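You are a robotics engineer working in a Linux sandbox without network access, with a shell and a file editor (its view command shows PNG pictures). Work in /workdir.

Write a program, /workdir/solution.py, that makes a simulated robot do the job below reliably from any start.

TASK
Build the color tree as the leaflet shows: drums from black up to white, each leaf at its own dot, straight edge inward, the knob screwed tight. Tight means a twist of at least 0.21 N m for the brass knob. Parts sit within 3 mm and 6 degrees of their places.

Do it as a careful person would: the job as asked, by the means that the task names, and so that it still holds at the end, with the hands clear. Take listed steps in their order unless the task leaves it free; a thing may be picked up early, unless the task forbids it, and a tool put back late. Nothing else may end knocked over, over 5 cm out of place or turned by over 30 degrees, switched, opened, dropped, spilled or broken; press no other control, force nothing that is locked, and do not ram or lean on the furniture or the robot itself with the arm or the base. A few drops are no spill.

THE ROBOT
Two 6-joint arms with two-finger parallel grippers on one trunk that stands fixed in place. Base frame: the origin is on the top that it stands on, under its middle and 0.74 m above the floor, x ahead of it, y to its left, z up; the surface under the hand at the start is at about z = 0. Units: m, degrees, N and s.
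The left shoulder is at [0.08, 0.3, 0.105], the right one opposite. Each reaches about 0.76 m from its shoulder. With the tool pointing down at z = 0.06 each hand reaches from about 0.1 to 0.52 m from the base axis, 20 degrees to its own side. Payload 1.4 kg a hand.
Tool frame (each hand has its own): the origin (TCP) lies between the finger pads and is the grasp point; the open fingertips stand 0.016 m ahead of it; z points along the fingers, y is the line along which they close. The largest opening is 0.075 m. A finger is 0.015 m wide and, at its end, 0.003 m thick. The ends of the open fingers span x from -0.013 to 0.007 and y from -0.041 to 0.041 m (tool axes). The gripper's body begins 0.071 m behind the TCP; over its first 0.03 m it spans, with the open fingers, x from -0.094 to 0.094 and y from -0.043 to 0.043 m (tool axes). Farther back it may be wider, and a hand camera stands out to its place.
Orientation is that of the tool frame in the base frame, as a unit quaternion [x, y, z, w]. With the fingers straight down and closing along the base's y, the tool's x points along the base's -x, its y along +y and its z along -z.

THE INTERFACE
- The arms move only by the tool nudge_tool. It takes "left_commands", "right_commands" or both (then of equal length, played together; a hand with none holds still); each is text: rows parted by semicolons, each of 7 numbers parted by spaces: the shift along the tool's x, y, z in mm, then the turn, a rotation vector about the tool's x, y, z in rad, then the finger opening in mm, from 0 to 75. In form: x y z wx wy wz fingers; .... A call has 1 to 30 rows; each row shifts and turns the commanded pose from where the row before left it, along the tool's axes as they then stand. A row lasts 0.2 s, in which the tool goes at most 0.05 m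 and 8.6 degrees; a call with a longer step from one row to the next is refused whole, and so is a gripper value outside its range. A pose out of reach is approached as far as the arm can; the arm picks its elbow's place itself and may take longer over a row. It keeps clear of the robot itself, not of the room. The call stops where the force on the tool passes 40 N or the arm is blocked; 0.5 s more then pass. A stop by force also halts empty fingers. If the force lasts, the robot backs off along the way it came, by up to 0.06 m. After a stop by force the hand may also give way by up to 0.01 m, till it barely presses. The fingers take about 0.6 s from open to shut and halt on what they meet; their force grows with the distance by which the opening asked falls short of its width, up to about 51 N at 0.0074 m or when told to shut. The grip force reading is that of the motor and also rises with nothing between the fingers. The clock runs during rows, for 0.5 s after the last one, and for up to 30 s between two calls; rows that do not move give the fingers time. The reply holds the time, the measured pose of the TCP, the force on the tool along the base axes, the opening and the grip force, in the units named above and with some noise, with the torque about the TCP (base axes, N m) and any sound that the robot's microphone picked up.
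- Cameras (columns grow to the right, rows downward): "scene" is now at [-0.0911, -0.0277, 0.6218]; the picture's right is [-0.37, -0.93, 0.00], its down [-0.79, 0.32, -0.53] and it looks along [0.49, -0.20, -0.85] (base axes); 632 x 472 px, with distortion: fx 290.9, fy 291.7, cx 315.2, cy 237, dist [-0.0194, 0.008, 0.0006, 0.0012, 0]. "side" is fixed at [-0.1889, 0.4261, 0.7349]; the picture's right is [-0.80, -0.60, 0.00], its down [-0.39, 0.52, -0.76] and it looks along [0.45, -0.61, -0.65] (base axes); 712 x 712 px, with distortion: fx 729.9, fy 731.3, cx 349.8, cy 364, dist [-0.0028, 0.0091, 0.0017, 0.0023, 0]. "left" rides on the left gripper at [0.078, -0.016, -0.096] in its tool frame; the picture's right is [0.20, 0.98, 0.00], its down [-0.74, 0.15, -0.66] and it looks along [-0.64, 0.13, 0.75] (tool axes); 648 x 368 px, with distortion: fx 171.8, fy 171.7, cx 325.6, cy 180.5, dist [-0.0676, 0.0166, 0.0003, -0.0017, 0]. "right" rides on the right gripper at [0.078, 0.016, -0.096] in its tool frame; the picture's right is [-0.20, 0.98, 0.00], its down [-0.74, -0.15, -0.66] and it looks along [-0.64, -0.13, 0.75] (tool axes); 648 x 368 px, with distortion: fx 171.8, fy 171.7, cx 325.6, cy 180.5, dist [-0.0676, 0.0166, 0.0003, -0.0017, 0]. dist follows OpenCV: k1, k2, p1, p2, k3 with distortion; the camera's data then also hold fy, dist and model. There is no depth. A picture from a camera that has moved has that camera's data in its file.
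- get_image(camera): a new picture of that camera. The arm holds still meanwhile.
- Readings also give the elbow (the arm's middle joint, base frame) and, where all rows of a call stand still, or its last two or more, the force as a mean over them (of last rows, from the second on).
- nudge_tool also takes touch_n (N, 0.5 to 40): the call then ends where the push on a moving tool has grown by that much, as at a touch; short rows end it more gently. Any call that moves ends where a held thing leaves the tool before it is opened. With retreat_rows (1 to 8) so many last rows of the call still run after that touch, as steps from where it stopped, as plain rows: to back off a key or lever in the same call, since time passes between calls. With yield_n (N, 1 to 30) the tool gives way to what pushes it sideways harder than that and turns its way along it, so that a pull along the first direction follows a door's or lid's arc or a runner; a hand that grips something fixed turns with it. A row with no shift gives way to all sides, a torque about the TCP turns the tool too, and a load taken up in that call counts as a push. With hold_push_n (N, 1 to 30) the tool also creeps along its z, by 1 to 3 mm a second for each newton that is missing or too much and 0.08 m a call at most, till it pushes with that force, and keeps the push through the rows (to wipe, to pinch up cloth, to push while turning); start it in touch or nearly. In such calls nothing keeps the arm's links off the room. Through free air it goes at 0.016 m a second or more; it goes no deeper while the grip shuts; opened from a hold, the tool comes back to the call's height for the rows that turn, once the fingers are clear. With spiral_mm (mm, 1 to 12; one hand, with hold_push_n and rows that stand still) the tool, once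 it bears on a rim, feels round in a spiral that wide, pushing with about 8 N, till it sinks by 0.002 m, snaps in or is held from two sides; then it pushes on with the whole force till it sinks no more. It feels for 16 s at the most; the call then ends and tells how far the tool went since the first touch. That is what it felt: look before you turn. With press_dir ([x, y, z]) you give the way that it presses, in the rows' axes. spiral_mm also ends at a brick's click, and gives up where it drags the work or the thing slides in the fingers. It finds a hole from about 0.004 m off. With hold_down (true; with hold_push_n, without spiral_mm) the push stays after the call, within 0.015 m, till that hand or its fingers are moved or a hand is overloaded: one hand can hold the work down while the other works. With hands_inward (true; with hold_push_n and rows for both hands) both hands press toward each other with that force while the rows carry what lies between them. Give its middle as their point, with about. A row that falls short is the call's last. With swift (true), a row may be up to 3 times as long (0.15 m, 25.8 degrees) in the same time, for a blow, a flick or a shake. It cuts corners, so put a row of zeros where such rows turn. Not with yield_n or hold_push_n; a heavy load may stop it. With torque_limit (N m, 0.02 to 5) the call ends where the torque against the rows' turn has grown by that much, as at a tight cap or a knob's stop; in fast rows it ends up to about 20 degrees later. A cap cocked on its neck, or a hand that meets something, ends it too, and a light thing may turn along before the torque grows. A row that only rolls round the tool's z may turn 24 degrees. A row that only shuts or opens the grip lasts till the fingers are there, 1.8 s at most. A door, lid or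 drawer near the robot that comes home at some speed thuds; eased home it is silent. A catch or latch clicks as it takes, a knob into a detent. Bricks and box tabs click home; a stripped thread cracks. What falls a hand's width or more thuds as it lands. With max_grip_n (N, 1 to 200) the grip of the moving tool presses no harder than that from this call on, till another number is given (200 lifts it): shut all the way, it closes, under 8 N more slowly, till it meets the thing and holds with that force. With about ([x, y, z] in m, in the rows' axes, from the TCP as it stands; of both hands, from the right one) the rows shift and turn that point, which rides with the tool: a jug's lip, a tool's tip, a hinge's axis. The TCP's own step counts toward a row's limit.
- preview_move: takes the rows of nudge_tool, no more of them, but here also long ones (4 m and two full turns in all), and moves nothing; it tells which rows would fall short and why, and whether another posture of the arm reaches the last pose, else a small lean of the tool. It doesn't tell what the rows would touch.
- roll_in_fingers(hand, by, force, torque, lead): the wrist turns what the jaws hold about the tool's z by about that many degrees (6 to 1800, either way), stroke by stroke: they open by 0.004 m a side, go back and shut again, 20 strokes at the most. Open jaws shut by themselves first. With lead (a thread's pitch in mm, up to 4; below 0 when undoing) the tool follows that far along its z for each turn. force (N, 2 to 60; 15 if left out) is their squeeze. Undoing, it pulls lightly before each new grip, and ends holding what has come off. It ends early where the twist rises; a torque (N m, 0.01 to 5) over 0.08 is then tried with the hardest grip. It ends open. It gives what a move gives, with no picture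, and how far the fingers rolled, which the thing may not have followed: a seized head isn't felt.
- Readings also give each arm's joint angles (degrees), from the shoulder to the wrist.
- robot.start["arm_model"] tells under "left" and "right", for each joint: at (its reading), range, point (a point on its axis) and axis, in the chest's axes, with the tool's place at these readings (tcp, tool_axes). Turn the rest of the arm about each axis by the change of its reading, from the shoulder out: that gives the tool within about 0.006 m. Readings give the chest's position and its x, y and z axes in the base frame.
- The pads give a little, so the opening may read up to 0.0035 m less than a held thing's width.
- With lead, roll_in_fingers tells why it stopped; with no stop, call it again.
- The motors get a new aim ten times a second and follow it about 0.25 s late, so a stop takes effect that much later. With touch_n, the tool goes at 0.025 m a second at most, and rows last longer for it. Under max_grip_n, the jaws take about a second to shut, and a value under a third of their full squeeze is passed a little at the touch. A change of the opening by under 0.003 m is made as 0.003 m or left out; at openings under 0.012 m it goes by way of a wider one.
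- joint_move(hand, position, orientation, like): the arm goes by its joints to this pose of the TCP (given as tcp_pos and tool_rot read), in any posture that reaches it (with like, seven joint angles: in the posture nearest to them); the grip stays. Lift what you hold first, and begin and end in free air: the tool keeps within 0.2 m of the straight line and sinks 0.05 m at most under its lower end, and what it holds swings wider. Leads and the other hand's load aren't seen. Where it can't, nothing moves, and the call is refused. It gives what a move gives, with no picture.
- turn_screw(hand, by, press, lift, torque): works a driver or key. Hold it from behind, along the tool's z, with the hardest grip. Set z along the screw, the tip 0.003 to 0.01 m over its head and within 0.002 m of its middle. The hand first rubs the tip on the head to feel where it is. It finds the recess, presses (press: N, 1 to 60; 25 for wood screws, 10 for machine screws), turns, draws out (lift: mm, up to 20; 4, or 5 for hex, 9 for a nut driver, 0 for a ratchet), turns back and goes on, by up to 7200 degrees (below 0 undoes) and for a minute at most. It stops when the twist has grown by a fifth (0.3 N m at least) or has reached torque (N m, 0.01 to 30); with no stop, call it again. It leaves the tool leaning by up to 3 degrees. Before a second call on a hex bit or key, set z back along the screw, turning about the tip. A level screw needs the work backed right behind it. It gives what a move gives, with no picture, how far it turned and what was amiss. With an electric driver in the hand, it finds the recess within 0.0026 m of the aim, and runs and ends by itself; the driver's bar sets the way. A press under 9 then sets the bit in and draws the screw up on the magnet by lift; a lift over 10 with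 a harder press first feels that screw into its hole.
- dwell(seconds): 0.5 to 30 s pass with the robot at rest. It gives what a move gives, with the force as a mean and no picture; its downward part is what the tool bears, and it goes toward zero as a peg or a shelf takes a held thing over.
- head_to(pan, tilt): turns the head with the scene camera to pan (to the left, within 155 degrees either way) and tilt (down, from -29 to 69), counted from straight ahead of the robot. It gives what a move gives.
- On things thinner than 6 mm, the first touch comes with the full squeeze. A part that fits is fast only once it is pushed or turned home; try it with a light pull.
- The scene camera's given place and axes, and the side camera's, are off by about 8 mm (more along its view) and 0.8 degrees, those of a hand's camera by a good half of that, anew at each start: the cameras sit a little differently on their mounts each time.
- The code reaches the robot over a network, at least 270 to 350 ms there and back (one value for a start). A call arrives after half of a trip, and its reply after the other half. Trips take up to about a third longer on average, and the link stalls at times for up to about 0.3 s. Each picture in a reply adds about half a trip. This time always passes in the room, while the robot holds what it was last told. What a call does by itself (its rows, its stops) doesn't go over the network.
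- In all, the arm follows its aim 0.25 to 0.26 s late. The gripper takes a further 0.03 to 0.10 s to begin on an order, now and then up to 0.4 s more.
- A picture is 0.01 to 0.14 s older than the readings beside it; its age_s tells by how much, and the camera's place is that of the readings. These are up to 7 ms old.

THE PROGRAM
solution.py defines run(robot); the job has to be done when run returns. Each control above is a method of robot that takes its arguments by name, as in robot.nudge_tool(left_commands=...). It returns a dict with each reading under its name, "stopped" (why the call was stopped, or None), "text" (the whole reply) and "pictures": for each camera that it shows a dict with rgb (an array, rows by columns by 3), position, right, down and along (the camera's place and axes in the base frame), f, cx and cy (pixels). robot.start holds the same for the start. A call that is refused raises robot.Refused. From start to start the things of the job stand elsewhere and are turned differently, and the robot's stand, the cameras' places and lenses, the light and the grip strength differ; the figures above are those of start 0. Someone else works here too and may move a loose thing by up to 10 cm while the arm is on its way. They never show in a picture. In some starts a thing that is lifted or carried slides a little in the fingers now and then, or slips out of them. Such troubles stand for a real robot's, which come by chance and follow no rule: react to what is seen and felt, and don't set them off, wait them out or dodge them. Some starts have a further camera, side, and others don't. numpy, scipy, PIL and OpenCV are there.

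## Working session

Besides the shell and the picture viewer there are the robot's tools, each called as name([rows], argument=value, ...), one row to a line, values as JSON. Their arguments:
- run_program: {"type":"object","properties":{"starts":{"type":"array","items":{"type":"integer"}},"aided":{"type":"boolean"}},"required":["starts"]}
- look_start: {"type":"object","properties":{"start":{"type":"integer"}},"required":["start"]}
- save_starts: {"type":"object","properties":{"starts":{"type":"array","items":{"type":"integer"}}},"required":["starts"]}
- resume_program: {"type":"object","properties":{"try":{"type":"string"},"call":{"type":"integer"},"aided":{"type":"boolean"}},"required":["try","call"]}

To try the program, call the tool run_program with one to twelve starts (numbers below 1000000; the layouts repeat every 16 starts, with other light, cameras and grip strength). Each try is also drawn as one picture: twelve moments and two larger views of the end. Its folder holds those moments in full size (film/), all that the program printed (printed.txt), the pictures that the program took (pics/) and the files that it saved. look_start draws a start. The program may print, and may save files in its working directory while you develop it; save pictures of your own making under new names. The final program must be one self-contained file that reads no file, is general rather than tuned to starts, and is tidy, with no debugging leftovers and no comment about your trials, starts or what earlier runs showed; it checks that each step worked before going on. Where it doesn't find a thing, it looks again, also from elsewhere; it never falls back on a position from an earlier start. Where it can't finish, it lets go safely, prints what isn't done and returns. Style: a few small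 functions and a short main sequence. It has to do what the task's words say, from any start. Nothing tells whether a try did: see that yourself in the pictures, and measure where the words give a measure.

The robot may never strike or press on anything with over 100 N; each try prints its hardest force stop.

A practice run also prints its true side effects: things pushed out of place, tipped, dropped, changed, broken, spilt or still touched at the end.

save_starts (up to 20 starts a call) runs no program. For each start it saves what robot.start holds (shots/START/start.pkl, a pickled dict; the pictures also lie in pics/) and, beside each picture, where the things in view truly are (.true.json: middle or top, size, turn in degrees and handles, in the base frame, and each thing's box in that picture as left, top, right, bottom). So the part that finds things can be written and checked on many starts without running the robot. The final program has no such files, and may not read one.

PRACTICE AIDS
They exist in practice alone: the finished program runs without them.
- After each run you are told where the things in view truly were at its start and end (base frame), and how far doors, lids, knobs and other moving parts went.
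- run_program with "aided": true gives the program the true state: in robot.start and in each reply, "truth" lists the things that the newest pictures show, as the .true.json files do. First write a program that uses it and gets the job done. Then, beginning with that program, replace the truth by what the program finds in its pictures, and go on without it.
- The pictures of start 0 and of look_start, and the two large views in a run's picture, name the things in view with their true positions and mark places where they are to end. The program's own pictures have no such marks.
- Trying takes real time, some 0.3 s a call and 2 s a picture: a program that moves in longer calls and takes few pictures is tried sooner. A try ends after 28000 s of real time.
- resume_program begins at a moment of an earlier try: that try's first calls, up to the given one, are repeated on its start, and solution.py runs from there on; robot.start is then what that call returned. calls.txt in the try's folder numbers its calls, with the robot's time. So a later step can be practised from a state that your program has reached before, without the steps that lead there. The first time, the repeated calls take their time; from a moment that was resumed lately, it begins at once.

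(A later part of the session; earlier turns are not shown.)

```bash
cd /workdir; cat src/i_* src/z_* dev/dbg.py dev/full.py dev/layouts.py| head -420
```

```text
# ---------------------------------------------------------------- the drums, the disc and the knob

PINCH = np.array([0, 0, .013])
THREAD_PITCH, TIGHT = .00125, .4


def seat_height(name):
    return FOOT_TOP + sum(KIT[below].height for below in STACK[:STACK.index(name)])


def pinch(name, spot, heading, lean):
    """Tool poses that pinch a round part standing at the spot, the fingertips clear of what it stands on."""
    lowest = .002 + .003 * np.cos(np.radians(lean)) + .007 * np.abs(np.sin(np.radians(lean)))
    return raised(tool(spot, heading, lean), np.maximum(lowest, KIT[name].height / 2 - .002)) @ pose(-PINCH)


def jaws_for(name):
    return min(2 * KIT[name].radius + .02, .075)


def easiest_pinches(arm, name, spot, leans):
    """For each lean, the easiest heading to pinch a part at the spot, on the table or the rod, and its ease."""
    lean, offset = grid(leans, np.arange(-100, 101, 10))
    poses, without = pinch(name, spot, arm.facing(spot) + offset, lean), [name]
    ends = poses, backed(poses, .06)
    if spot[2] > FOOT_TOP:
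        ends, without = (raised(poses, .02), raised(poses, -.025)), ["foot", *STACK]
    ease = np.min([arm.ease(end, jaws_for(name), without, NO_BALLS) for end in ends], 0)
    ease = np.where(ease > 0, ease * (1 - np.abs(offset) / 400), ease).reshape(len(leans), -1)
    return arm.facing(spot) + offset[ease.argmax(1)], ease.max(1)


def plan_carry(world, name, spot):
    """A score, and the arm, lean and heading with which to take a part at the spot and set it on the rod."""
    leans, liking, plans = np.arange(5, 46, 5), {"black": 40, "dark grey": 40, "knob": 30}.get(name, 20), []
    for arm in world.arms.values():
        headings, ease = easiest_pinches(arm, name, spot, leans)
        ease = np.minimum(ease, easiest_pinches(arm, name, apply(world.where("foot"), Z * ROD_TOP), leans)[1])
        score = np.where(ease > .15, ease + 1 - np.abs(leans - liking) / 60, -1)
        plans += zip(score, [arm] * len(leans), leans, headings)
    return max(plans, key=lambda plan: plan[0])


def doubt_drum(world, view, name):
    """How much better than its own the outline of the next lighter drum fits, which differs in height."""
    where = world.where(name)
    doubt = 2 * (world.belief.doubt(world.between(view.camera + " eye", name)) + spread(1.5, .4))
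    own, other = (view.fit(KIT[drum].outline(apply(inv(where), place(view.pose))), where, doubt).match
                  for drum in DRUMS[DRUMS.index(name):][:2])
    note("twin", name, own, other)  #DBG
    return other - own


def take_round(arm, name, heading, lean):
    world, doubt = arm.world, 0
    grip = lambda: pinch(name, place(world.where(name)), heading, lean)
    arm.other.rest()
    arm.opening = jaws_for(name)
    arm.travel(backed(grip(), .06))
    for way in (.025, 0):
        view = world.look(arm.side)
        if name in DRUMS[:-1]:
            doubt += doubt_drum(world, view, name)
        world.belief.loosen(name, spread([2, 2, 0], 0))
        world.expect(view, name)
        arm.go(backed(grip(), way))
    if name in DRUMS[:-1]:
        lighter = DRUMS[DRUMS.index(name) + 1]
        if doubt > .06 + .5 * abs(world.shade[lighter] - world.shade[name]):
            world.swap(name, lighter)
            raise Trouble("two drums were mixed up")
    world.expect(world.look(arm.side), name, .12)
    arm.reach(grip())
    arm.grip(0)
    note("grip", name, arm.width, mm(inv(grip()) @ arm.tool()))  #DBG
    if abs(arm.width - 2 * KIT[name].radius + .0015) > .003:
        world.forget(name)
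        raise Trouble("the fingers missed the " + title(name))
    world.fasten(name, arm.side, spread([1.5, 1.5, .5], 1))
    world.sight(world.look(arm.side), name)
    arm.go(raised(backed(arm.tool(), .035), .02), settle=False)


def set_down(arm, suits=lambda spot: True):
    """Stands the round part in the hand on the nearest free spot of the table that suits."""
    world, name = arm.world, arm.load
    lean = np.degrees(np.arctan2(*world.belief.values[name][[0, 2], 2] * -1))
    spots = place(flat(*grid(np.arange(.14, .36, .03), np.arange(-.33, .34, .03))))
    spots = spots[distance(spots, world.solids([name])) > KIT[name].radius + .03]
    for spot in spots[np.argsort(length(spots - place(arm.tool())))]:
        (heading,), (ease,) = easiest_pinches(arm, name, spot, [lean])
        if ease > .3 and suits(spot):
            arm.travel(backed(holding(arm, spot, heading), .04))
            arm.go(holding(arm, spot + .001 * Z, heading))
            arm.grip(jaws_for(name))
            world.add(name, pose(spot), spread([3, 3, .2], [.1, .1, 0]))
            arm.go(backed(arm.tool(), .06), settle=False)
            return world.expect(world.look(arm.side), name)
    raise Trouble("no room to set down the " + title(name))


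def fetch_round(world, name):
    """Takes a part so that it can go on the rod; from an awkward place it is first moved to an easier one."""
    if plan_carry(world, name, place(world.where(name)))[0] < 0:
        leans, plans = np.arange(-30, 46, 5), []
        for arm in world.arms.values():
            headings, ease = easiest_pinches(arm, name, place(world.where(name)), leans)
            plans += zip(ease - np.abs(leans) / 400, [arm] * len(leans), leans, headings)
        score, arm, lean, heading = max(plans, key=lambda plan: plan[0])
        say("aside", name, score, arm.side, lean, heading)  #DBG
        if score < -.2:
            raise Trouble("no arm reaches the " + title(name))
        take_round(arm, name, heading, lean)
        set_down(arm, lambda spot: plan_carry(world, name, spot)[0] > 1.3)
    score, arm, lean, heading = plan_carry(world, name, place(world.where(name)))
    note("carry", name, score, arm.side, lean, heading)  #DBG
    take_round(arm, name, heading, lean)


def holding(arm, spot, heading):
    """The tool poses that hold the round part in the hand upright with its underside at a spot."""
    back = inv(arm.world.belief.values[arm.load])
    return pose(spot, turn(Z, heading - bearing(np.cross(back[:3, 1], Z)))) @ back


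def on_axis(arm, height, heading):
    return holding(arm, apply(arm.world.where("foot"), Z * height), heading)


def height_on_rod(world, name):
    return place(world.between("foot", name)())[2]


def easy_headings(arm, poses_for):
    """The longest unbroken run of headings at which the arm works at the rod's tip with ease."""
    headings = arm.facing(place(arm.world.where("foot"))) + np.arange(-90, 91, 5)
    ease = np.min([arm.ease(raised(poses_for(headings), up), .045, ["foot", *STACK], NO_BALLS) for up in (0, .025)], 0)
    runs = [run[1:] for run in np.split(np.r_[0, headings], 1 + np.flatnonzero(ease < .3))]
    return max(runs, key=len)


def onto_rod(arm, heading):
    """Brings the hole of the part in the hand onto the tip of the rod."""
    world, name = arm.world, arm.load
    arm.travel(on_axis(arm, ROD_TOP + .025, heading))
    for attempt in range(4):
        world.belief.loosen(name, spread(2, 2))
        for height in (.006, .004):
            view = world.look(arm.side)
            world.expect(view, "foot")
            world.sight(view, name)
            arm.go(on_axis(arm, ROD_TOP + height, heading))
        shift = pose(np.r_[world.chance.normal(size=2), 0] * .0007 * attempt)
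        arm.press(shift @ on_axis(arm, ROD_TOP - .007, heading), -Z, PINCH, .003)
        note("onto", name, mm(world.between("foot", name)()))  #DBG
        if height_on_rod(world, name) < ROD_TOP - .003:
            return
        say("missed rod", name, mm(world.between("foot", name)()))  #DBG
        arm.go(on_axis(arm, ROD_TOP + .012, heading))
    raise Trouble("the %s does not go onto the rod" % title(name))


def holder_of(world, name):
    return world.arms.get(world.parent[name])


def stack(world, name):
    """Threads a drum or the disc onto the rod."""
    if not holder_of(world, name):
        fetch_round(world, name)
    arm, seat = holder_of(world, name), seat_height(name)
    headings = easy_headings(arm, lambda headings: on_axis(arm, ROD_TOP, headings))
    heading = headings.mean() if len(headings) else arm.facing(place(world.where("foot")))
    onto_rod(arm, heading)
    lowest = ROD_TOP - .065 / np.cos(np.radians(180 - tilt(arm.tool()))) - KIT[name].height / 2
    arm.go(on_axis(arm, max(lowest, seat + .002), heading), settle=False, step=.008)
    note("low", name, mm(world.between("foot", name)()))  #DBG
    world.add(name, pose(Z * seat), spread([.5, .5, 1], .5), "foot")
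    arm.grip(2 * KIT[name].radius + .012)
    arm.go(raised(arm.tool(), ROD_TOP + .04 - place(arm.tool())[2]), settle=False)
    world.sight(world.look(arm.side), name)


def screw_on(world, name):
    """Sets the knob on the rod and turns it, grip after grip, till it holds against the twist twice running."""
    if not holder_of(world, name):
        fetch_round(world, name)
    arm = holder_of(world, name)
    headings = easy_headings(arm, lambda headings: on_axis(arm, ROD_TOP - .01, headings))
    if len(headings) < 5:
        raise Trouble("no room to turn the knob")
    swing = min(np.ptp(headings), 90)
    headings = headings.mean() + swing * np.linspace(.5, -.5, int(swing / 5) + 1)
    onto_rod(arm, headings[0])
    held, height, stops = world.belief.values[name], height_on_rod(world, name), 0
    for stroke in range(int(9 * 360 / swing)):
        before = yaw(world.where("foot"))
        path = arm.straining(on_axis(arm, height, headings), -1.5 * Z, PINCH)
        done = arm.play(np.vstack([path, path[-1:]]), torque_limit=TIGHT)
        reached = bearing(np.cross(arm.tool()[:3, 1], Z))
        height = max(height - THREAD_PITCH * wrap(headings[0] - reached) / 360, seat_height(name))
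        arm.press(on_axis(arm, height, reached), 0 * Z)
        back = arm.solve(on_axis(arm, height, np.linspace(reached, headings[0], 15)))
        world.add(name, pose(Z * height), spread([.5, .5, 1], .5), "foot")
        arm.grip(.045)
        arm.finish(back, True)
        world.belief.loosen("foot", spread([.5, .5, 0], [0, 0, 5]))
        view = world.look(arm.side)
        world.expect(view, "foot")
        dragged = wrap(before - yaw(world.where("foot")))
        stops = stops + 1 if not done and wrap(headings[0] - reached) < 40 or dragged > 3 else int(not done)
        note("stroke", stroke, done, headings[0] - reached, dragged, height * 1000, view.truth.get("brass knob"))  #DBG
        if stops >= 2:
            say("tight", stroke, done, headings[0] - reached, dragged, height * 1000)  #DBG
            return arm.go(raised(arm.tool(), .03), settle=False)
        arm.grip(0)
        if arm.width < .027:
            world.forget(name)
            raise Trouble("the knob came off the rod")
        world.add(name, held, spread(1, 1), arm.side)
    raise Trouble("the knob does not get tight")


# ---------------------------------------------------------------- the job

FURNISHINGS = ["foot", "leaflet", *HOLDERS]


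def back_off(world):
    """Opens each empty hand and draws it back from whatever it is near."""
    for arm in world.arms.values():
        if not arm.load and arm.clearance(arm.angles) < .015:
            arm.grip(max(arm.opening, min(arm.width + .015, .075)))
            arm.go(backed(arm.tool(), .05), settle=False)


def persist(world, step, *arguments, needs=KIT):
    """Does a step; after trouble it backs off, looks for what is lost, and goes on from what then holds."""
    for tries_left in range(5, -1, -1):
        try:
            search(world, needs, views_nearest_first(world))
            return step(world, *arguments)
        except Trouble as trouble:
            say("TROUBLE", trouble)  #DBG
            back_off(world)
            if not tries_left:
                raise


def survey(world):
    for arm in world.arms.values():
        arm.go(tool(place(arm.tool()) + .12 * Z, arm.facing(place(arm.tool())), 35), settle=False, step=.03)
    name_leaves(world, np.eye(len(HUES)))
    search(world, FURNISHINGS, scene_views(world))
    for arm in world.arms.values():
        persist(world, calibrate, arm, needs=FURNISHINGS)
    persist(world, read_hues, needs=FURNISHINGS)
    persist(world, sort_drums)


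def leaf_step(world):
    """Sets the next leaf, or turns the foot toward where it can be set."""
    hue, setter, angle = next_leaf(world)
    note("next", hue, setter.side, angle)  #DBG
    if angle:
        turn_foot(world, angle)
    else:
        plant(world, hue, setter)


def run(robot):
    world = World(robot)
    survey(world)
    say("surveyed", debug_survey(world))  #DBG
    for drum in DRUMS:
        persist(world, stack, drum)
    while set(HUES) - set(world.on("foot")):
        persist(world, leaf_step)
    persist(world, stack, "disc")
    persist(world, screw_on, "knob")
    for arm in world.arms.values():
        arm.rest()
    world.look("scene")  #DBG

import pickle, time, traceback, os
np.set_printoptions(precision=1,suppress=True,linewidth=200)
DBG={'ims':[],'log':[],'truth':{},'n':0,'t':0,'calls':0,'views':[]}
NAMES={'foot':'color tree foot','disc':'top disc','knob':'brass knob'}|{d:d+' drum' for d in DRUMS}|{h:h+' hue leaf' for h in HUES}
def true_pose(name,t):
    k=KIT[name]
    if name in HUES: return flat(t[0],t[1],t[3],t[2])@pose((-k.widths.max()/2,0,-LEAF_HEIGHT/2))
    return flat(t[0],t[1],t[3],t[2]-(ROD_TOP/2 if name=='foot' else k.height/2))
def layout_of(start):
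    f=[t for t in start['truth'] if t['name']=='color tree foot'][0]
    return min(LAYOUTS,key=lambda l:length(np.array(l['color tree foot'][:2])-f['centre'][:2]))
def seed(world,lay,noise=.006):
    rng=np.random.default_rng(1)
    for n in NAMES:
        if n in HUES: continue
        T=true_pose(n,lay[NAMES[n]]);T[2,3]=0;T[:2,3]+=rng.normal(size=2)*noise
        world.add(n,T,spread([9,9,.2],[.1,.1,2 if n=='foot' else 0]))
    for side,hs in ((0,['green','red','purple','yellow']),(1,['blue','pink','orange','teal'])):
        T=true_pose(hs[1],lay[NAMES[hs[1]]])@inv(Holder.seats[1]);T[2,3]=0;T[:2,3]+=rng.normal(size=2)*noise
        world.add(HOLDERS[side],T,spread([9,9,.2],[.1,.1,2]))
        for h,s in zip(hs,Holder.seats): world.add(h,s,spread([1,.4,.5],[3,1,.5]),HOLDERS[side])
def note(*a):
    s=' '.join(f'{x:.3f}' if isinstance(x,float) else str(x) for x in a)
    DBG['log'].append(f"[{DBG['t']:.0f}s c{DBG['calls']}] "+s)
def say(*a):
    note(*a);print(DBG['log'][-1])
def debug_look(world,view,reply):
    DBG['calls']+=1;DBG['n']+=1;view.n=DBG['n']
    view.truth={t['name']:[*t['centre'],t['yaw'],t['tilt']] for t in reply.get('truth') or []}
    DBG['truth'].update(view.truth)
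    pic=dict(reply['pictures'][view.camera]);pic['rgb']=None
    DBG['views'].append(dict(n=view.n,camera=view.camera,picture=pic,truth=view.truth,values=dict(world.belief.values),parent=dict(world.parent),
        where={k:world.where(k) for k in [*world.parent,*SIDE] if world.known(k)},angles={s:a.angles for s,a in world.arms.items()},width={s:a.width for s,a in world.arms.items()},cov=world.belief.cov.astype(np.float32),rows=dict(world.belief.rows)))
< truncated lines 318-336 >
...ef debug_reply(arm,reply):
    DBG['t']=reply['time_s'];DBG['calls']+=1
    heard=[l for l in reply['text'].split('\n') if 'heard' in l]
    s=arm.side
    note('    ',s,'at',(place(arm.read)*1000).round(),'err',(place(arm.read)-place(arm.aim))*1000,f'{np.degrees(length(vector(inv(arm.aim)@arm.read)[3:])):.1f}','F',np.array(reply[s+'_contact_force']),'M',reply[s+'_moment'],'w',reply[s+'_gripper_width'],reply[s+'_grip_force'])
    DBG.setdefault('replies',[]).append(dict(n=DBG['calls'],side=s,aim=arm.aim,read=arm.read,F=reply[s+'_contact_force'],M=reply[s+'_moment'],text=reply['text'][:1500]))
    odd=[l for l in reply['text'].split('\n') if l and not l.startswith(('left','right','time_s','chest','head pan','stopped','heard'))]
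    if odd: say('  ?',str(odd)[:200])
    if reply['stopped'] and 'torque grew' in reply['stopped'] and not heard: return note('  !',reply['stopped'][:30])
    if heard or reply['stopped']: say('  !',s,heard,reply['stopped'])
def debug_dump():
    open('log.txt','w').write('\n'.join(DBG['log'])+'\n')
    ims=DBG['ims']
    for k in range(0,len(ims),20):
        p=[cv2.imdecode(i,1) for i in ims[k:k+20]];p=p+[p[0]*0]*(-len(p)%5)
        cv2.imwrite(f'fits{k//20:02d}.jpg',np.vstack([np.hstack(p[i:i+5]) for i in range(0,len(p),5)]),[1,90])
    pickle.dump(DBG.get('replies'),open('replies.pkl','wb'))
    pickle.dump(DBG['views'],open('views.pkl','wb'))
def guarded(f):
    def run(robot):
        try: f(robot)
        except Exception: say(traceback.format_exc()[-700:])
        say('cpu',time.process_time());debug_dump()
    return run
def debug_chances(world,view,name,poses,scores):
    if not len(scores): DBG['chance']=(-9,-9,np.zeros(3));return note('  find',name,'nothing')
    b=scores.argmax();far=length(place(poses)-place(poses[b]))>(.035 if isinstance(KIT[name],Round) else .1)
    DBG['chance']=(scores[b],scores[far].max(initial=-9),place(poses[b]));DBG.setdefault('chances',[]).append((name,*DBG['chance']))
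    note('  find',name,f'{scores[b]:.2f} next {scores[far].max(initial=-9):.2f}',place(poses[b])*1000,yaw(poses[b]).round())
def debug_leaf(view,hue):
    t,f=view.truth.get(NAMES[hue]),view.truth.get(NAMES['foot'])
    if not t or not f: return ''
    F=true_pose('foot',f);F[2,3]=0
    return f"true {mm(inv(F@seat(hue))@true_pose(hue,t))[[0,1,2,5]]} tilt {t[4]}"
def debug_survey(world):
    lay=min(LAYOUTS,key=lambda l:length(np.array(l['color tree foot'][:2])-place(world.where('foot'))[:2]))
    return np.array([length(place(world.where(n))[:2]-place(true_pose(n,lay[NAMES[n]]))[:2])*1000 for n in NAMES]).round()
run=guarded(run)
LAYOUTS=[{'color tree foot': [0.284, -0.171, 0.087, 177.0, 0], 'black drum': [0.264, -0.345, 0.016, 128.0, 0], 'dark grey drum': [0.125, 0.059, 0.014, 165.0, 0], 'light grey drum': [0.25, -0.424, 0.016, 37.0, 0], 'white drum': [0.23, -0.03, 0.015, 175.0, 0], 'green hue leaf': [0.425, 0.122, 0.075, 24.0, 1], 'red hue leaf': [0.444, 0.08, 0.076, 24.0, 0], 'purple hue leaf': [0.463, 0.039, 0.076, 24.0, 0], 'yellow hue leaf': [0.482, -0.003, 0.075, 24.0, 1], 'blue hue leaf': [0.376, -0.348, 0.076, 35.0, 0], 'pink hue leaf': [0.404, -0.387, 0.075, 34.0, 1], 'orange hue leaf': [0.43, -0.423, 0.075, 35.0, 1], 'teal hue leaf': [0.448, -0.467, 0.075, 35.0, 1], 'top disc': [0.238, 0.185, 0.007, -54.0, 0], 'brass knob': [0.296, -0.579, 0.009, 91.0, 0]}, {'color tree foot': [0.361, 0.021, 0.087, 168.0, 0], 'black drum': [0.231, -0.156, 0.016, 64.0, 0], 'dark grey drum': [0.227, 0.193, 0.014, -80.0, 0], 'light grey drum': [0.145, -0.219, 0.016, 146.0, 0], 'white drum': [0.188, 0.12, 0.015, -34.0, 0], 'green hue leaf': [0.386, 0.323, 0.075, 2.0, 1], 'red hue leaf': [0.387, 0.277, 0.076, 2.0, 0], 'purple hue leaf': [0.389, 0.231, 0.076, 2.0, 0], 'yellow hue leaf':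 [0.391, 0.185, 0.075, 2.0, 1], 'blue hue leaf': [0.472, -0.14, 0.076, -1.0, 0], 'pink hue leaf': [0.472, -0.186, 0.075, -1.0, 1], 'orange hue leaf': [0.471, -0.232, 0.075, -1.0, 1], 'teal hue leaf': [0.46, -0.283, 0.075, -1.0, 5], 'top disc': [0.256, 0.312, 0.007, 62.0, 0], 'brass knob': [0.313, -0.173, 0.009, -155.0, 0]}, {'color tree foot': [0.401, -0.156, 0.087, 179.0, 0], 'black drum': [0.2, -0.158, 0.016, -107.0, 0], 'dark grey drum': [0.168, 0.097, 0.014, 144.0, 0], 'light grey drum': [0.24, -0.275, 0.016, -3.0, 0], 'white drum': [0.2, -0.039, 0.015, -178.0, 0], 'green hue leaf': [0.401, 0.142, 0.075, 8.0, 1], 'red hue leaf': [0.408, 0.096, 0.076, 8.0, 0], 'purple hue leaf': [0.414, 0.051, 0.076, 8.0, 0], 'yellow hue leaf': [0.421, 0.005, 0.075, 8.0, 1], 'blue hue leaf': [0.378, -0.362, 0.076, -2.0, 0], 'pink hue leaf': [0.376, -0.408, 0.075, -2.0, 1], 'orange hue leaf': [0.374, -0.454, 0.075, -2.0, 1], 'teal hue leaf': [0.361, -0.499, 0.075, -2.0, 1], 'top disc': [0.177, 0.209, 0.007, 155.0, 0], 'brass knob': [0.219, -0.423, 0.009, -82.0, 0]}, {'color tree foot': [0.281, -0.037, 0.087, -70.0, 0], 'black drum': [0.018, -0.141, 0.016, 93.0, 0], 'dark grey drum': [0.017, 0.156, 0.014, 24.0, 0], 'light grey drum': [0.096, -0.165, 0.016, -121.0, 0], 'white drum': [0.101, 0.003, 0.015, 148.0, 0], 'green hue leaf': [0.335, 0.286, 0.075, 7.0, 6], 'red hue leaf': [0.34, 0.24, 0.076, 7.0, 6], 'purple hue leaf': [0.345, 0.2, 0.076, 7.0, 0], 'yellow hue leaf': [0.351, 0.155, 0.075, 7.0, 1], 'blue hue leaf': [0.346, -0.257, 0.076, 30.0, 0], 'pink hue leaf': [0.369, -0.297, 0.075, 30.0, 1], 'orange hue leaf': [0.391, -0.337, 0.075, 30.0, 1], 'teal hue leaf': [0.405, -0.382, 0.075, 30.0, 1], 'top disc': [0.215, 0.293, 0.007, -141.0, 0], 'brass knob': [0.152, -0.342, 0.009, -82.0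, 0]}, {'color tree foot': [0.375, -0.037, 0.087, -177.0, 0], 'black drum': [0.198, -0.189, 0.016, -34.0, 0], 'dark grey drum': [0.266, 0.145, 0.014, -94.0, 0], 'light grey drum': [0.265, -0.23, 0.016, 171.0, 0], 'white drum': [0.189, 0.09, 0.015, 33.0, 0], 'green hue leaf': [0.48, 0.256, 0.075, -12.0, 1], 'red hue leaf': [0.471, 0.211, 0.076, -12.0, 0], 'purple hue leaf': [0.461, 0.166, 0.076, -12.0, 0], 'yellow hue leaf': [0.452, 0.121, 0.075, -12.0, 1], 'blue hue leaf': [0.457, -0.226, 0.076, -23.0, 0], 'pink hue leaf': [0.44, -0.269, 0.075, -23.0, 1], 'orange hue leaf': [0.422, -0.311, 0.075, -23.0, 1], 'teal hue leaf': [0.394, -0.349, 0.075, -23.0, 1], 'top disc': [0.255, 0.34, 0.007, -93.0, 0], 'brass knob': [0.203, -0.331, 0.009, -13.0, 0]}, {'color tree foot': [0.412, -0.213, 0.087, 6.0, 0], 'black drum': [0.252, -0.422, 0.016, 137.0, 0], 'dark grey drum': [0.101, -0.044, 0.014, 120.0, 0], 'light grey drum': [0.185, -0.45, 0.016, 172.0, 0], 'white drum': [0.227, -0.179, 0.015, 14.0, 0], 'green hue leaf': [0.448, 0.109, 0.075, -11.0, 1], 'red hue leaf': [0.438, 0.064, 0.076, -11.0, 0], 'purple hue leaf': [0.43, 0.018, 0.076, -11.0, 0], 'yellow hue leaf': [0.421, -0.027, 0.075, -11.0, 1], 'blue hue leaf': [0.398, -0.393, 0.076, -7.0, 6], 'pink hue leaf': [0.394, -0.433, 0.075, -7.0, 1], 'orange hue leaf': [0.389, -0.479, 0.075, -7.0, 1], 'teal hue leaf': [0.373, -0.523, 0.075, -7.0, 1], 'top disc': [0.122, -0.181, 0.007, -138.0, 0], 'brass knob': [0.116, -0.474, 0.009, -137.0, 0]}, {'color tree foot': [0.414, -0.006, 0.087, 179.0, 0], 'black drum': [0.168, -0.127, 0.016, 113.0, 0], 'dark grey drum': [0.254, 0.148, 0.014, -54.0, 0], 'light grey drum': [0.194, -0.25, 0.016, -49.0, 0], 'white drum': [0.173, 0.108, 0.015, -77.0, 0], 'green hue leaf': [0.453, 0.345, 0.075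, -15.0, 1], 'red hue leaf': [0.441, 0.301, 0.076, -15.0, 0], 'purple hue leaf': [0.429, 0.256, 0.076, -15.0, 0], 'yellow hue leaf': [0.418, 0.212, 0.075, -15.0, 1], 'blue hue leaf': [0.311, -0.211, 0.076, 8.0, 1], 'pink hue leaf': [0.318, -0.256, 0.075, 8.0, 1], 'orange hue leaf': [0.324, -0.298, 0.075, 8.0, 4], 'teal hue leaf': [0.32, -0.348, 0.075, 8.0, 1], 'top disc': [0.294, 0.379, 0.007, 65.0, 0], 'brass knob': [0.141, -0.324, 0.009, 60.0, 0]}, {'color tree foot': [0.294, -0.16, 0.087, -176.0, 0], 'black drum': [0.294, -0.411, 0.016, 91.0, 0], 'dark grey drum': [0.255, 0.068, 0.014, 175.0, 0], 'light grey drum': [0.282, -0.307, 0.016, -97.0, 0], 'white drum': [0.184, -0.009, 0.015, 32.0, 0], 'green hue leaf': [0.415, 0.155, 0.075, 16.0, 1], 'red hue leaf': [0.427, 0.111, 0.076, 16.0, 0], 'purple hue leaf': [0.44, 0.067, 0.076, 16.0, 0], 'yellow hue leaf': [0.453, 0.023, 0.075, 16.0, 1], 'blue hue leaf': [0.423, -0.348, 0.076, 14.0, 0], 'pink hue leaf': [0.434, -0.392, 0.075, 14.0, 1], 'orange hue leaf': [0.445, -0.437, 0.075, 14.0, 1], 'teal hue leaf': [0.446, -0.484, 0.075, 14.0, 1], 'top disc': [0.223, 0.202, 0.007, -86.0, 0], 'brass knob': [0.14, -0.479, 0.009, -39.0, 0]}, {'color tree foot': [0.253, -0.093, 0.087, 5.0, 0], 'black drum': [0.226, -0.294, 0.016, -97.0, 0], 'dark grey drum': [0.134, 0.123, 0.014, -153.0, 0], 'light grey drum': [0.197, -0.416, 0.016, 57.0, 0], 'white drum': [0.175, 0.056, 0.015, -156.0, 0], 'green hue leaf': [0.496, 0.23, 0.075, -19.0, 1], 'red hue leaf': [0.481, 0.186, 0.076, -19.0, 0], 'purple hue leaf': [0.466, 0.143, 0.076, -19.0, 0], 'yellow hue leaf': [0.452, 0.099, 0.075, -19.0, 1], 'blue hue leaf': [0.447, -0.296, 0.076, -18.0, 0], 'pink hue leaf': [0.433, -0.34, 0.075, -18.0, 1], 'orange hue leaf': [0.419, -0.384, 0.075, -18.0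, 1], 'teal hue leaf': [0.395, -0.424, 0.075, -18.0, 1], 'top disc': [0.188, 0.318, 0.007, -63.0, 0], 'brass knob': [0.229, -0.48, 0.009, 23.0, 0]}, {'color tree foot': [0.361, -0.081, 0.087, -97.0, 0], 'black drum': [0.247, -0.236, 0.016, 155.0, 0], 'dark grey drum': [0.251, 0.134, 0.014, -21.0, 0], 'light grey drum': [0.165, -0.258, 0.016, 30.0, 0], 'white drum': [0.154, -0.007, 0.015, 98.0, 0], 'green hue leaf': [0.378, 0.256, 0.075, 2.0, 1], 'red hue leaf': [0.379, 0.21, 0.076, 2.0, 0], 'purple hue leaf': [0.38, 0.165, 0.076, 2.0, 0], 'yellow hue leaf': [0.382, 0.119, 0.075, 2.0, 1], 'blue hue leaf': [0.326, -0.318, 0.076, 19.0, 0], 'pink hue leaf': [0.341, -0.361, 0.075, 19.0, 1], 'orange hue leaf': [0.356, -0.404, 0.075, 19.0, 1], 'teal hue leaf': [0.361, -0.451, 0.075, 19.0, 1], 'top disc': [0.169, 0.158, 0.007, -101.0, 0], 'brass knob': [0.189, -0.458, 0.009, -159.0, 0]}, {'color tree foot': [0.24, -0.192, 0.087, -89.0, 0], 'black drum': [0.187, -0.469, 0.016, 73.0, 0], 'dark grey drum': [0.182, 0.069, 0.014, -104.0, 0], 'light grey drum': [0.255, -0.528, 0.016, -169.0, 0], 'white drum': [0.104, -0.016, 0.015, 113.0, 0], 'green hue leaf': [0.333, 0.138, 0.075, -11.0, 1], 'red hue leaf': [0.324, 0.093, 0.076, -11.0, 0], 'purple hue leaf': [0.315, 0.048, 0.076, -11.0, 0], 'yellow hue leaf': [0.306, 0.003, 0.075, -11.0, 1], 'blue hue leaf': [0.404, -0.348, 0.076, 1.0, 0], 'pink hue leaf': [0.405, -0.394, 0.075, 1.0, 1], 'orange hue leaf': [0.405, -0.44, 0.075, 1.0, 1], 'teal hue leaf': [0.396, -0.487, 0.075, 1.0, 1], 'top disc': [0.107, 0.163, 0.007, -59.0, 0], 'brass knob': [0.386, -0.561, 0.009, -95.0, 0]}, {'color tree foot': [0.378, -0.003, 0.087, 93.0, 0], 'black drum': [0.194, -0.059, 0.016, 69.0, 0], 'dark grey drum': [0.292, 0.279, 0.014, 94.0, 0], 'light grey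 drum': [0.319, -0.239, 0.016, 0.0, 0], 'white drum': [0.218, 0.191, 0.015, 28.0, 0], 'green hue leaf': [0.411, 0.29, 0.075, 0.0, 1], 'red hue leaf': [0.411, 0.238, 0.076, 0.0, 6], 'purple hue leaf': [0.41, 0.198, 0.076, 0.0, 0], 'yellow hue leaf': [0.41, 0.152, 0.075, 0.0, 1], 'blue hue leaf': [0.447, -0.176, 0.076, 12.0, 0], 'pink hue leaf': [0.457, -0.22, 0.075, 12.0, 1], 'orange hue leaf': [0.467, -0.269, 0.075, 12.0, 4], 'teal hue leaf': [0.466, -0.312, 0.075, 12.0, 1], 'top disc': [0.191, 0.32, 0.007, -102.0, 0], 'brass knob': [0.355, -0.404, 0.009, -149.0, 0]}, {'color tree foot': [0.255, -0.187, 0.087, 114.0, 0], 'black drum': [0.22, -0.381, 0.016, 137.0, 0], 'dark grey drum': [0.165, -0.007, 0.014, -36.0, 0], 'light grey drum': [0.122, -0.436, 0.016, 3.0, 0], 'white drum': [0.256, -0.008, 0.015, -97.0, 0], 'green hue leaf': [0.386, 0.161, 0.075, 6.0, 1], 'red hue leaf': [0.39, 0.115, 0.076, 6.0, 0], 'purple hue leaf': [0.395, 0.069, 0.076, 6.0, 0], 'yellow hue leaf': [0.4, 0.023, 0.075, 6.0, 1], 'blue hue leaf': [0.405, -0.393, 0.076, -2.0, 0], 'pink hue leaf': [0.404, -0.439, 0.075, -2.0, 1], 'orange hue leaf': [0.402, -0.485, 0.075, -2.0, 1], 'teal hue leaf': [0.39, -0.53, 0.075, -2.0, 1], 'top disc': [0.126, 0.159, 0.007, 91.0, 0], 'brass knob': [0.249, -0.59, 0.009, 11.0, 0]}, {'color tree foot': [0.182, -0.054, 0.087, 88.0, 0], 'black drum': [0.14, -0.201, 0.016, 10.0, 0], 'dark grey drum': [0.09, 0.118, 0.014, -12.0, 0], 'light grey drum': [0.313, -0.323, 0.016, -56.0, 0], 'white drum': [0.294, 0.139, 0.015, -149.0, 0], 'green hue leaf': [0.453, 0.122, 0.075, 4.0, 1], 'red hue leaf': [0.457, 0.076, 0.076, 4.0, 0], 'purple hue leaf': [0.46, 0.031, 0.076, 4.0, 0], 'yellow hue leaf': [0.464, -0.015, 0.075, 4.0, 1], 'blue hue leaf': [0.445, -0.191, 0.076, 18.0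, 0], 'pink hue leaf': [0.46, -0.233, 0.075, 18.0, 1], 'orange hue leaf': [0.475, -0.278, 0.075, 18.0, 1], 'teal hue leaf': [0.479, -0.325, 0.075, 18.0, 1], 'top disc': [0.26, 0.271, 0.007, 12.0, 0], 'brass knob': [0.181, -0.43, 0.009, -30.0, 0]}, {'color tree foot': [0.304, 0.154, 0.087, 89.0, 0], 'black drum': [0.246, -0.038, 0.016, -165.0, 0], 'dark grey drum': [0.167, 0.356, 0.014, 23.0, 0], 'light grey drum': [0.192, -0.183, 0.016, 11.0, 0], 'white drum': [0.24, 0.376, 0.015, -30.0, 0], 'green hue leaf': [0.403, 0.454, 0.075, 6.0, 1], 'red hue leaf': [0.408, 0.408, 0.076, 6.0, 0], 'purple hue leaf': [0.413, 0.362, 0.076, 6.0, 0], 'yellow hue leaf': [0.418, 0.317, 0.075, 6.0, 1], 'blue hue leaf': [0.385, -0.048, 0.076, -13.0, 0], 'pink hue leaf': [0.375, -0.093, 0.075, -13.0, 1], 'orange hue leaf': [0.365, -0.138, 0.075, -13.0, 1], 'teal hue leaf': [0.344, -0.18, 0.075, -13.0, 1], 'top disc': [-0.004, 0.461, 0.007, 28.0, 0], 'brass knob': [0.213, -0.25, 0.009, -15.0, 0]}, {'color tree foot': [0.249, -0.181, 0.087, -3.0, 0], 'black drum': [-0.049, -0.25, 0.016, -38.0, 0], 'dark grey drum': [0.113, 0.046, 0.014, -34.0, 0], 'light grey drum': [0.057, -0.464, 0.016, 16.0, 0], 'white drum': [0.039, -0.141, 0.015, 88.0, 0], 'green hue leaf': [0.336, 0.112, 0.075, -3.0, 1], 'red hue leaf': [0.333, 0.067, 0.076, -3.0, 0], 'purple hue leaf': [0.331, 0.021, 0.076, -3.0, 0], 'yellow hue leaf': [0.33, -0.025, 0.075, -3.0, 1], 'blue hue leaf': [0.296, -0.36, 0.076, -15.0, 0], 'pink hue leaf': [0.283, -0.405, 0.075, -15.0, 1], 'orange hue leaf': [0.271, -0.449, 0.075, -15.0, 1], 'teal hue leaf': [0.249, -0.491, 0.075, -15.0, 1], 'top disc': [0.073, 0.154, 0.007, -32.0, 0], 'brass knob': [-0.014, -0.423, 0.009, -84.0, 0]}]

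LEAFLETS={0: [0.537, -0.188, 0.0], 1: [0.537, 0.01, 0.0], 2: [0.537, -0.107, 0.0], 3: [0.438, 0.019, 4.0], 4: [0.528, -0.062, 0.0], 5: [0.546, -0.188, 0.0], 6: [0.546, 0.01, 0.0], 7: [0.528, -0.197, 4.0], 8: [0.537, -0.089, 0.0], 9: [0.51, -0.098, 0.0], 10: [0.492, -0.062, -12.0], 11: [0.519, 0.091, 0.0], 12: [0.492, -0.152, 4.0], 13: [0.546, -0.08, 0.0], 14: [0.492, 0.163, 0.0], 15: [0.42, -0.152, -4.0]}
```

```bash
cd /workdir; cat src/j_* | head -420
```

```text
# ---------------------------------------------------------------- the leaves

LEAF_OPENING = .028
LOW_GRIP = tool((.011, 0, .036), 0, 120)


def top_grip(lean):
    return tool((.016, 0, .118), 0, lean)


def outer_grip(hue):
    """The grip on a leaf's stepped side, with no corner so deep in the jaws that it blocks them."""
    grip = tool((.052, 0, .073), 180, 52)
    return backed(grip, max(0, -apply(inv(grip), KIT[hue].corners)[:, 2].min() - .046))


def pinch_leaf(arm, hue):
    """Shuts the fingers on a leaf, which then lies in the middle plane of the jaws."""
    belief = arm.world.belief
    arm.grip(0)
    if not .0015 < arm.width < .006:
        raise Trouble("the fingers missed the %s leaf" % hue)
    arm.world.fasten(hue, arm.side, spread(0, 0))
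    held = belief.values[hue]
    along, normal = unit(held[:3, 0] * [1, 0, 1]), np.sign(held[1, 1]) * Y
    belief.values[hue] = pose(place(held) * [1, 0, 1], np.c_[along, normal, np.cross(along, normal)])
    belief.loosen(hue, spread([1, .4, .7], [.3, .7, .3]), keep=np.array([1, 0, 1, 0, 1, 0]))


def fetching_lean(arm, hue):
    """The lean at which an arm can draw a leaf out of its holder, or None."""
    for lean in (35, 45, 55, 65):
        grip = arm.world.where(hue) @ top_grip(lean)
        if arm.ease(np.array([grip, raised(grip, .035), backed(grip, .06)]), LEAF_OPENING, [hue]).min() > .1:
            return lean


def take_leaf(arm, hue):
    world, lean, holder = arm.world, fetching_lean(arm, hue), arm.world.parent[hue]
    grip = lambda: world.where(hue) @ top_grip(lean)
    arm.other.rest()
    arm.opening = LEAF_OPENING
    arm.travel(grip() @ pose((.02, 0, -.065)))
    for way in (.035, 0):
        view = world.look(arm.side)
        world.sight(view, holder, .15)
        if not world.sight(view, hue).good:
            world.forget(holder)
            raise Trouble("the %s leaf is not where it was" % hue)
        arm.go(backed(grip(), way))
    world.sight(world.look(arm.side), hue)
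    note("grip", hue, lean, mm(inv(grip()) @ arm.tool()))  #DBG
    arm.reach(grip())
    pinch_leaf(arm, hue)
    arm.go(raised(arm.tool(), .035), settle=False, step=.008)
    arm.go(world.where(hue) @ pose((-.05, 0, .02)) @ inv(world.belief.values[hue]), settle=False)


def meeting_place(giver, hue, grip):
    """A pose of the leaf in free air at which the other hand can take it with a grip."""
    world, taker, uniform, count = giver.world, giver.other, giver.world.chance.uniform, 20000
    spots = np.c_[uniform(.12, .38, count), uniform(-.2, .2, count), uniform(.1, .34, count)]
    poses = tool(spots, uniform(-120, 120, count), uniform(10, 105, count)) @ inv(grip)
    held = inv(world.belief.values[hue])
    poses = poses[np.minimum(slack(giver.solve(poses @ held)), slack(taker.solve(poses @ grip))) > 12][:600]
    ease = np.min([giver.ease(poses @ held, 0), taker.ease(poses @ grip, 0, [hue], carried(hue, inv(grip))),
                   giver.ease(backed(poses @ held, .05), LEAF_OPENING, [hue], NO_BALLS),
                   taker.ease(backed(poses @ grip, .085), LEAF_OPENING, [hue], NO_BALLS)], 0)
    between = ball_gap(*giver.body(giver.solve(poses @ held)), *taker.body(taker.solve(poses @ grip), LEAF_OPENING))
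    gaps = giver.clearance(giver.solve(poses @ held), other=REST)
    score = ease + 20 * np.minimum(gaps, .04) - 2 * place(poses @ grip)[:, 2] + 2 * place(poses @ grip)[:, 0]
    fine = (ease > .3) & (between > .002)
    if not fine.any():
        raise Trouble("no place for the hands to meet")
    note("meeting", fine.sum(), ease[fine].max(), between[fine].min())  #DBG
    return poses[fine][score[fine].argmax()]


def resight(arm, hue):
    """Looks how the leaf lies in the hand now, for it may have slid."""
    arm.world.belief.loosen(hue, spread([2.5, 0, 2.5], [0, 2.5, 0]))
    return arm.world.sight(arm.world.look(arm.side), hue).good


def hand_over(giver, hue, local):
    world, taker = giver.world, giver.other
    grip = lambda: world.where(hue) @ local
    taker.rest()
    giver.travel(meeting_place(giver, hue, local) @ inv(world.belief.values[hue]))
    resight(giver, hue)
    taker.opening = LEAF_OPENING
    taker.travel(backed(grip(), .085) @ pose(-.04 * SIDE[taker.side] * Y))
    world.belief.loosen(taker.side, spread(2, .3))
    for way in (.085, .03, 0):
        world.sight(world.look(taker.side), hue)
        taker.go(backed(grip(), way))
    world.sight(world.look(taker.side), hue)
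    note("taken", hue, mm(inv(grip()) @ taker.tool()))  #DBG
    taker.reach(grip())
    pinch_leaf(taker, hue)
    giver.grip(LEAF_OPENING)
    giver.go(backed(giver.tool(), .05), settle=False)
    world.sight(world.look(giver.side), hue)
    giver.rest()


def over_slot(world, hue, out, up, lean=0, angle=0):
    """A leaf's pose off its place in the foot, leaning outward about the outer corner of its tab."""
    corner = pose(TAB_OUTER * X)
    return (world.where("foot") @ flat(0, 0, angle) @ seat(hue) @ pose((out, 0, up))
            @ corner @ pose(turn=turn(Y, lean)) @ inv(corner))


def insert(arm, hue):
    world = arm.world
    tool_at = lambda *where: over_slot(world, hue, *where) @ inv(world.belief.values[hue])

    def report(word):  #DBG
        corner = pose(TAB_OUTER * X)  #DBG
        note(word, hue, mm(inv(corner) @ inv(seat(hue)) @ world.between("foot", hue)() @ corner))  #DBG

    arm.travel(tool_at(.035, .045, 7))
    resight(arm, hue)
    for out, up in ((.01, .028), (-.002, .020), (-.002, .020)):
        view = world.look(arm.side)
        world.expect(view, "foot")
        world.sight(view, hue)
        arm.go(tool_at(out, up, 7))
    report("over")  #DBG
    tab, outward = apply(world.belief.values[hue], .03 * X), over_slot(world, hue, 0, 0)[:3, 0]
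    arm.press(tool_at(-.002, .012, 7), -Z, tab)
    report("corner")  #DBG
    arm.press(tool_at(0, .012), outward - 2 * Z, tab)
    report("upright")  #DBG
    arm.press(tool_at(0, 0), -3 * Z, tab)
    report("down")  #DBG
    if place(world.between("foot", hue)())[2] > LEAF_SEAT[2] + .005:
        world.look(arm.side)  #DBG
        arm.go(tool_at(.01, .035, 7))
        raise Trouble("the %s leaf missed its slot" % hue)
    arm.press(tool_at(0, 0), 0 * Z, tab)
    report("eased")  #DBG
    world.add(hue, seat(hue), spread([1, .5, 1], [2, 1, 1]), "foot")
    arm.grip(.02)
    arm.go(backed(arm.tool(), .06), settle=False)
    view = world.look(arm.side)
    world.expect(view, "foot")
    note("set", hue, mm(inv(seat(hue)) @ world.belief.values[hue]), debug_leaf(view, hue))  #DBG


def plant(world, hue, setter):
    """Brings a leaf into its slot; the arm that sets it has to take it over by its stepped side."""
    if not holder_of(world, hue):
        take_leaf(setter.other if fetching_lean(setter.other, hue) else setter, hue)
    if setter.load and apply(inv(world.belief.values[hue]), -.1 * Z)[0] < 0:
        hand_over(setter, hue, LOW_GRIP)
    if not setter.load:
        hand_over(setter.other, hue, outer_grip(hue))
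    insert(setter, hue)


# ---------------------------------------------------------------- turning the foot, so that a slot faces an arm

def setting_ease(arm, hue, angles):
    """How easily an arm sets a leaf once the foot is turned by each of the angles."""
    world, grip = arm.world, outer_grip(hue)
    seated = over_slot(world, hue, 0, 0, 0, angles) @ grip
    poses = seated, backed(seated, .06), over_slot(world, hue, .035, .045, 7, angles) @ grip
    return np.min([arm.ease(poses, .02, [hue, *world.on("foot")], NO_BALLS) for poses in poses], 0)


def next_leaf(world):
    """The leaf to set next, the arm to set it, and the turn of the foot after which the most leaves can follow."""
    angles, options = np.arange(-180, 180, 4), {}
    groups = [[hue for hue in group if world.parent[hue] != "foot"] for group in LEAF_STEPS]
    for hue in itertools.chain(*groups):
        able = [arm for arm in world.arms.values() if fetching_lean(arm, hue)]
        eases = {arm: setting_ease(arm, hue, angles) for arm in world.arms.values()}
        eases = {arm: np.where(angles, np.minimum(np.roll(ease, 2), np.roll(ease, -2)).clip(None, ease), ease)
                 for arm, ease in eases.items()}
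        direct = {arm: ease for arm, ease in eases.items() if arm.other in able and ease.max() > .3}
        options[hue] = direct or {arm: ease for arm, ease in eases.items() if able}
    groups, score, going = [group for group in groups if group], -np.abs(angles) / 300, True
    best = {hue: np.max([*eases.values(), angles * 0], 0) for hue, eases in options.items()}
    for group in groups:
        score = score + going * sum((best[hue] > .15) * (1 + .3 * best[hue]) for hue in group)
        going = going & np.all([best[hue] > .15 for hue in group], 0)
    index = np.argmax(score + 99 * ((angles == 0) & (score > 1)))
    hue = max(groups[0], key=lambda hue: best[hue][index])
    if best[hue][index] <= .15:
        raise Trouble("no arm can set the %s leaf" % hue)
    return hue, max(options[hue], key=lambda arm: options[hue][arm][index]), angles[index]


def rod_grip(spot, heading, lean):
    return backed(tool(spot + Z * (ROD_TOP - .011), heading, lean), .01)


def plan_stroke(world, angle):
    """The arm, lean and first heading for the longest part of a turn about the rod, and that part."""
    plans = []
    for arm, lean in itertools.product(world.arms.values(), range(20, 46, 5)):
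        easy = easy_headings(arm, lambda headings: rod_grip(place(world.where("foot")), headings, lean))
        if len(easy) > 2:
            part = np.clip(angle, -np.ptp(easy), np.ptp(easy))
            far = length(place(world.where("foot")) - arm_base(arm.side))
            plans.append((abs(part) + .1 * np.ptp(easy) - .2 * lean - 200 * far, arm, lean, easy.mean() - part / 2, part))
    if not plans:
        raise Trouble("no arm can turn the foot")
    return max(plans, key=lambda plan: plan[0])[1:]


def turn_foot(world, angle, lift=.01):
    """Lifts the foot a little by the tip of its rod and turns it by the angle, or by a part of it."""
    arm, lean, heading, angle = plan_stroke(world, angle)
    note("stroke", arm.side, lean, heading, angle, mm(world.where("foot")))  #DBG
    grip = lambda: rod_grip(place(world.where("foot")), heading, lean)
    arm.other.rest()
    arm.opening = .03
    arm.travel(raised(grip(), .03))
    world.expect(world.look(arm.side), "foot")
    arm.go(grip())
    arm.reach(grip())
    arm.grip(0)
    if not .004 < arm.width < .011:
        raise Trouble("the fingers missed the rod")
    for _ in range(4):
        arm.press(raised(grip(), lift), world.weight * Z, .01 * Z)
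        lacking = lift - place(arm.tool())[2] + place(grip())[2]
        note("lift", world.weight, (place(arm.tool()) - place(grip())) * 1000)  #DBG
        if abs(lacking) < .003:
            break
        world.weight = min(world.weight + 300 * lacking, 20)
    shares = np.linspace(0, 1, int(abs(angle) / 4) + 6)
    spots = place(blend(world.where("foot"), pose(world.home), shares)) + lift * Z
    arm.finish(arm.straining(rod_grip(spots, heading + angle * shares, lean), world.weight * Z, .01 * Z), True, trust=0)
    note("swung", (place(arm.tool()) - place(rod_grip(world.home, heading + angle, lean))) * 1000)  #DBG
    arm.press(rod_grip(world.home, heading + angle, lean), 0 * Z)
    spot = apply(arm.tool(), .01 * Z) * [1, 1, 0]
    world.belief.values["foot"] = flat(*spot[:2], yaw(world.where("foot")) + angle)
    world.belief.loosen("foot", spread([4, 4, 0], [0, 0, 6]))
    for part in world.on("foot"):
        world.belief.loosen(part, spread([.3, .3, 0], [1, .3, 0]))
    arm.grip(.03)
    arm.go(raised(arm.tool(), .03), settle=False)
    view = world.look(arm.side)
    world.expect(view, "foot")
    note("turned", angle, world.weight, (place(world.where("foot")) - world.home) * 1000, yaw(world.where("foot")), view.truth.get("color tree foot"))  #DBG
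```

```bash
cd /workdir/dev; cat t32.py; python3 t32.py 019 2>&1 | cut -c1-330 | head -30; sed -n 30,52p dbg.py | cut -c1-260
```

```text
from lib import *
import re
for f in sorted(glob.glob(f'runs/{sys.argv[1]}*/replies.pkl')):
    seen=set()
    for r in pickle.load(open(f,'rb')):
        for l in r['text'].split('\n'):
            if 'out of reach' not in l: continue
            key=str((place(r['read'])*15).round())
            if key in seen: continue
            seen.add(key);q={s:np.delete(eval(re.search(s+r'_joint angles: (.*)',r['text'])[1]),2) for s in SIDE};s=r['side']
            wd=float(re.search(s+r'_gripper_width: (.*)',r['text'])[1])
            c,rad=body(s,q[s],wd*1000);c2,r2=body(OTHER[s],q[OTHER[s]],40)
            pole=distance(c,HEAD_POLE)-rad;oth=(length(c[:,None]-c2)-rad[:,None]-r2);own=(length(c[13:,None]-c[:5])-rad[13:,None]-rad[:5])
            print(f.split('/')[1][4:],r['n'],l.split('(')[1][:70].replace('the arm would meet',''),(place(r['read'])*1000).round(),'pole',pole.argmin(),round(pole.min()*1000),'other',*np.unravel_index(oth.argmin(),oth.shape),round(oth.min()*1000),'own',*np.unravel_index(own.argmin(),own.shape),round(own.min()*1000))
    view.truth={t['name']:[*t['centre'],t['yaw'],t['tilt']] for t in reply.get('truth') or []}
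    DBG['truth'].update(view.truth)
    pic=dict(reply['pictures'][view.camera]);pic['rgb']=None
    DBG['views'].append(dict(n=view.n,camera=view.camera,picture=pic,truth=view.truth,values=dict(world.belief.values),parent=dict(world.parent),
        where={k:world.where(k) for k in [*world.parent,*SIDE] if world.known(k)},angles={s:a.angles for s,a in world.arms.items()},width={s:a.width for s,a in world.arms.items()},cov=world.belief.cov.astype(np.float32),rows=dict(world.belief.rows)))
def mm(T): v=vector(T);return np.r_[v[:3]*1000,np.degrees(v[3:])]
def debug_fit(world,view,name,fit,expected):
    n=getattr(view,'n',0);txt=f'{n} {view.camera[0]} {name} {fit.match:.2f}/{fit.count}'
    if not fit.count: return note('  fit',txt)
    t=getattr(view,'truth',{}).get(NAMES.get(name));extra=''
    if t and fit.count:
        T=true_pose(name,t);e=mm(inv(T)@view.pose@fit.seen);extra=f' vs truth {(place(view.pose@fit.seen)-place(T))*1000} {e[3:] if name in HUES or name=="foot" else ""} tilt {t[4]}'
    note('  fit',f'#{len(DBG["ims"])}',txt,'' if fit.good else 'BAD','inn',mm(inv(expected)@fit.seen),extra)
    uv=getattr(fit,'uv',view.pixels(place(expected)[None]));ag=getattr(fit,'agree',[0])
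    ins=uv[(uv>0).all(1)&(uv<view.rgb.shape[1::-1]).all(1)]
    if not len(ins): ins=np.array([view.centre])
    lo,hi=ins.min(0),ins.max(0);half=max(((hi-lo)/2).max()+10,30);sc=150/half;c=(lo+hi)/2
    M=np.array([[sc,0,150-sc*c[0]],[0,sc,150-sc*c[1]]])
    v=cv2.warpAffine(view.rgb[...,::-1].clip(0,255).astype(np.uint8),M,(300,300),flags=cv2.INTER_CUBIC)
    m=cv2.warpAffine(view.free,M,(300,300))<.5;v[m]=v[m]*.8+[40,0,0]
    for u,w in zip(uv,ag): cv2.circle(v,tuple((M@[*u,1]).round().astype(int).clip(-9999,9999)),1,(0,255,0) if w>.35 else (0,0,255),-1)
    cv2.putText(v,txt,(3,13),0,.45,(0,255,255) if fit.good else (0,0,255),1)
    DBG['ims'].append(cv2.imencode('.jpg',v,[1,92])[1])
```

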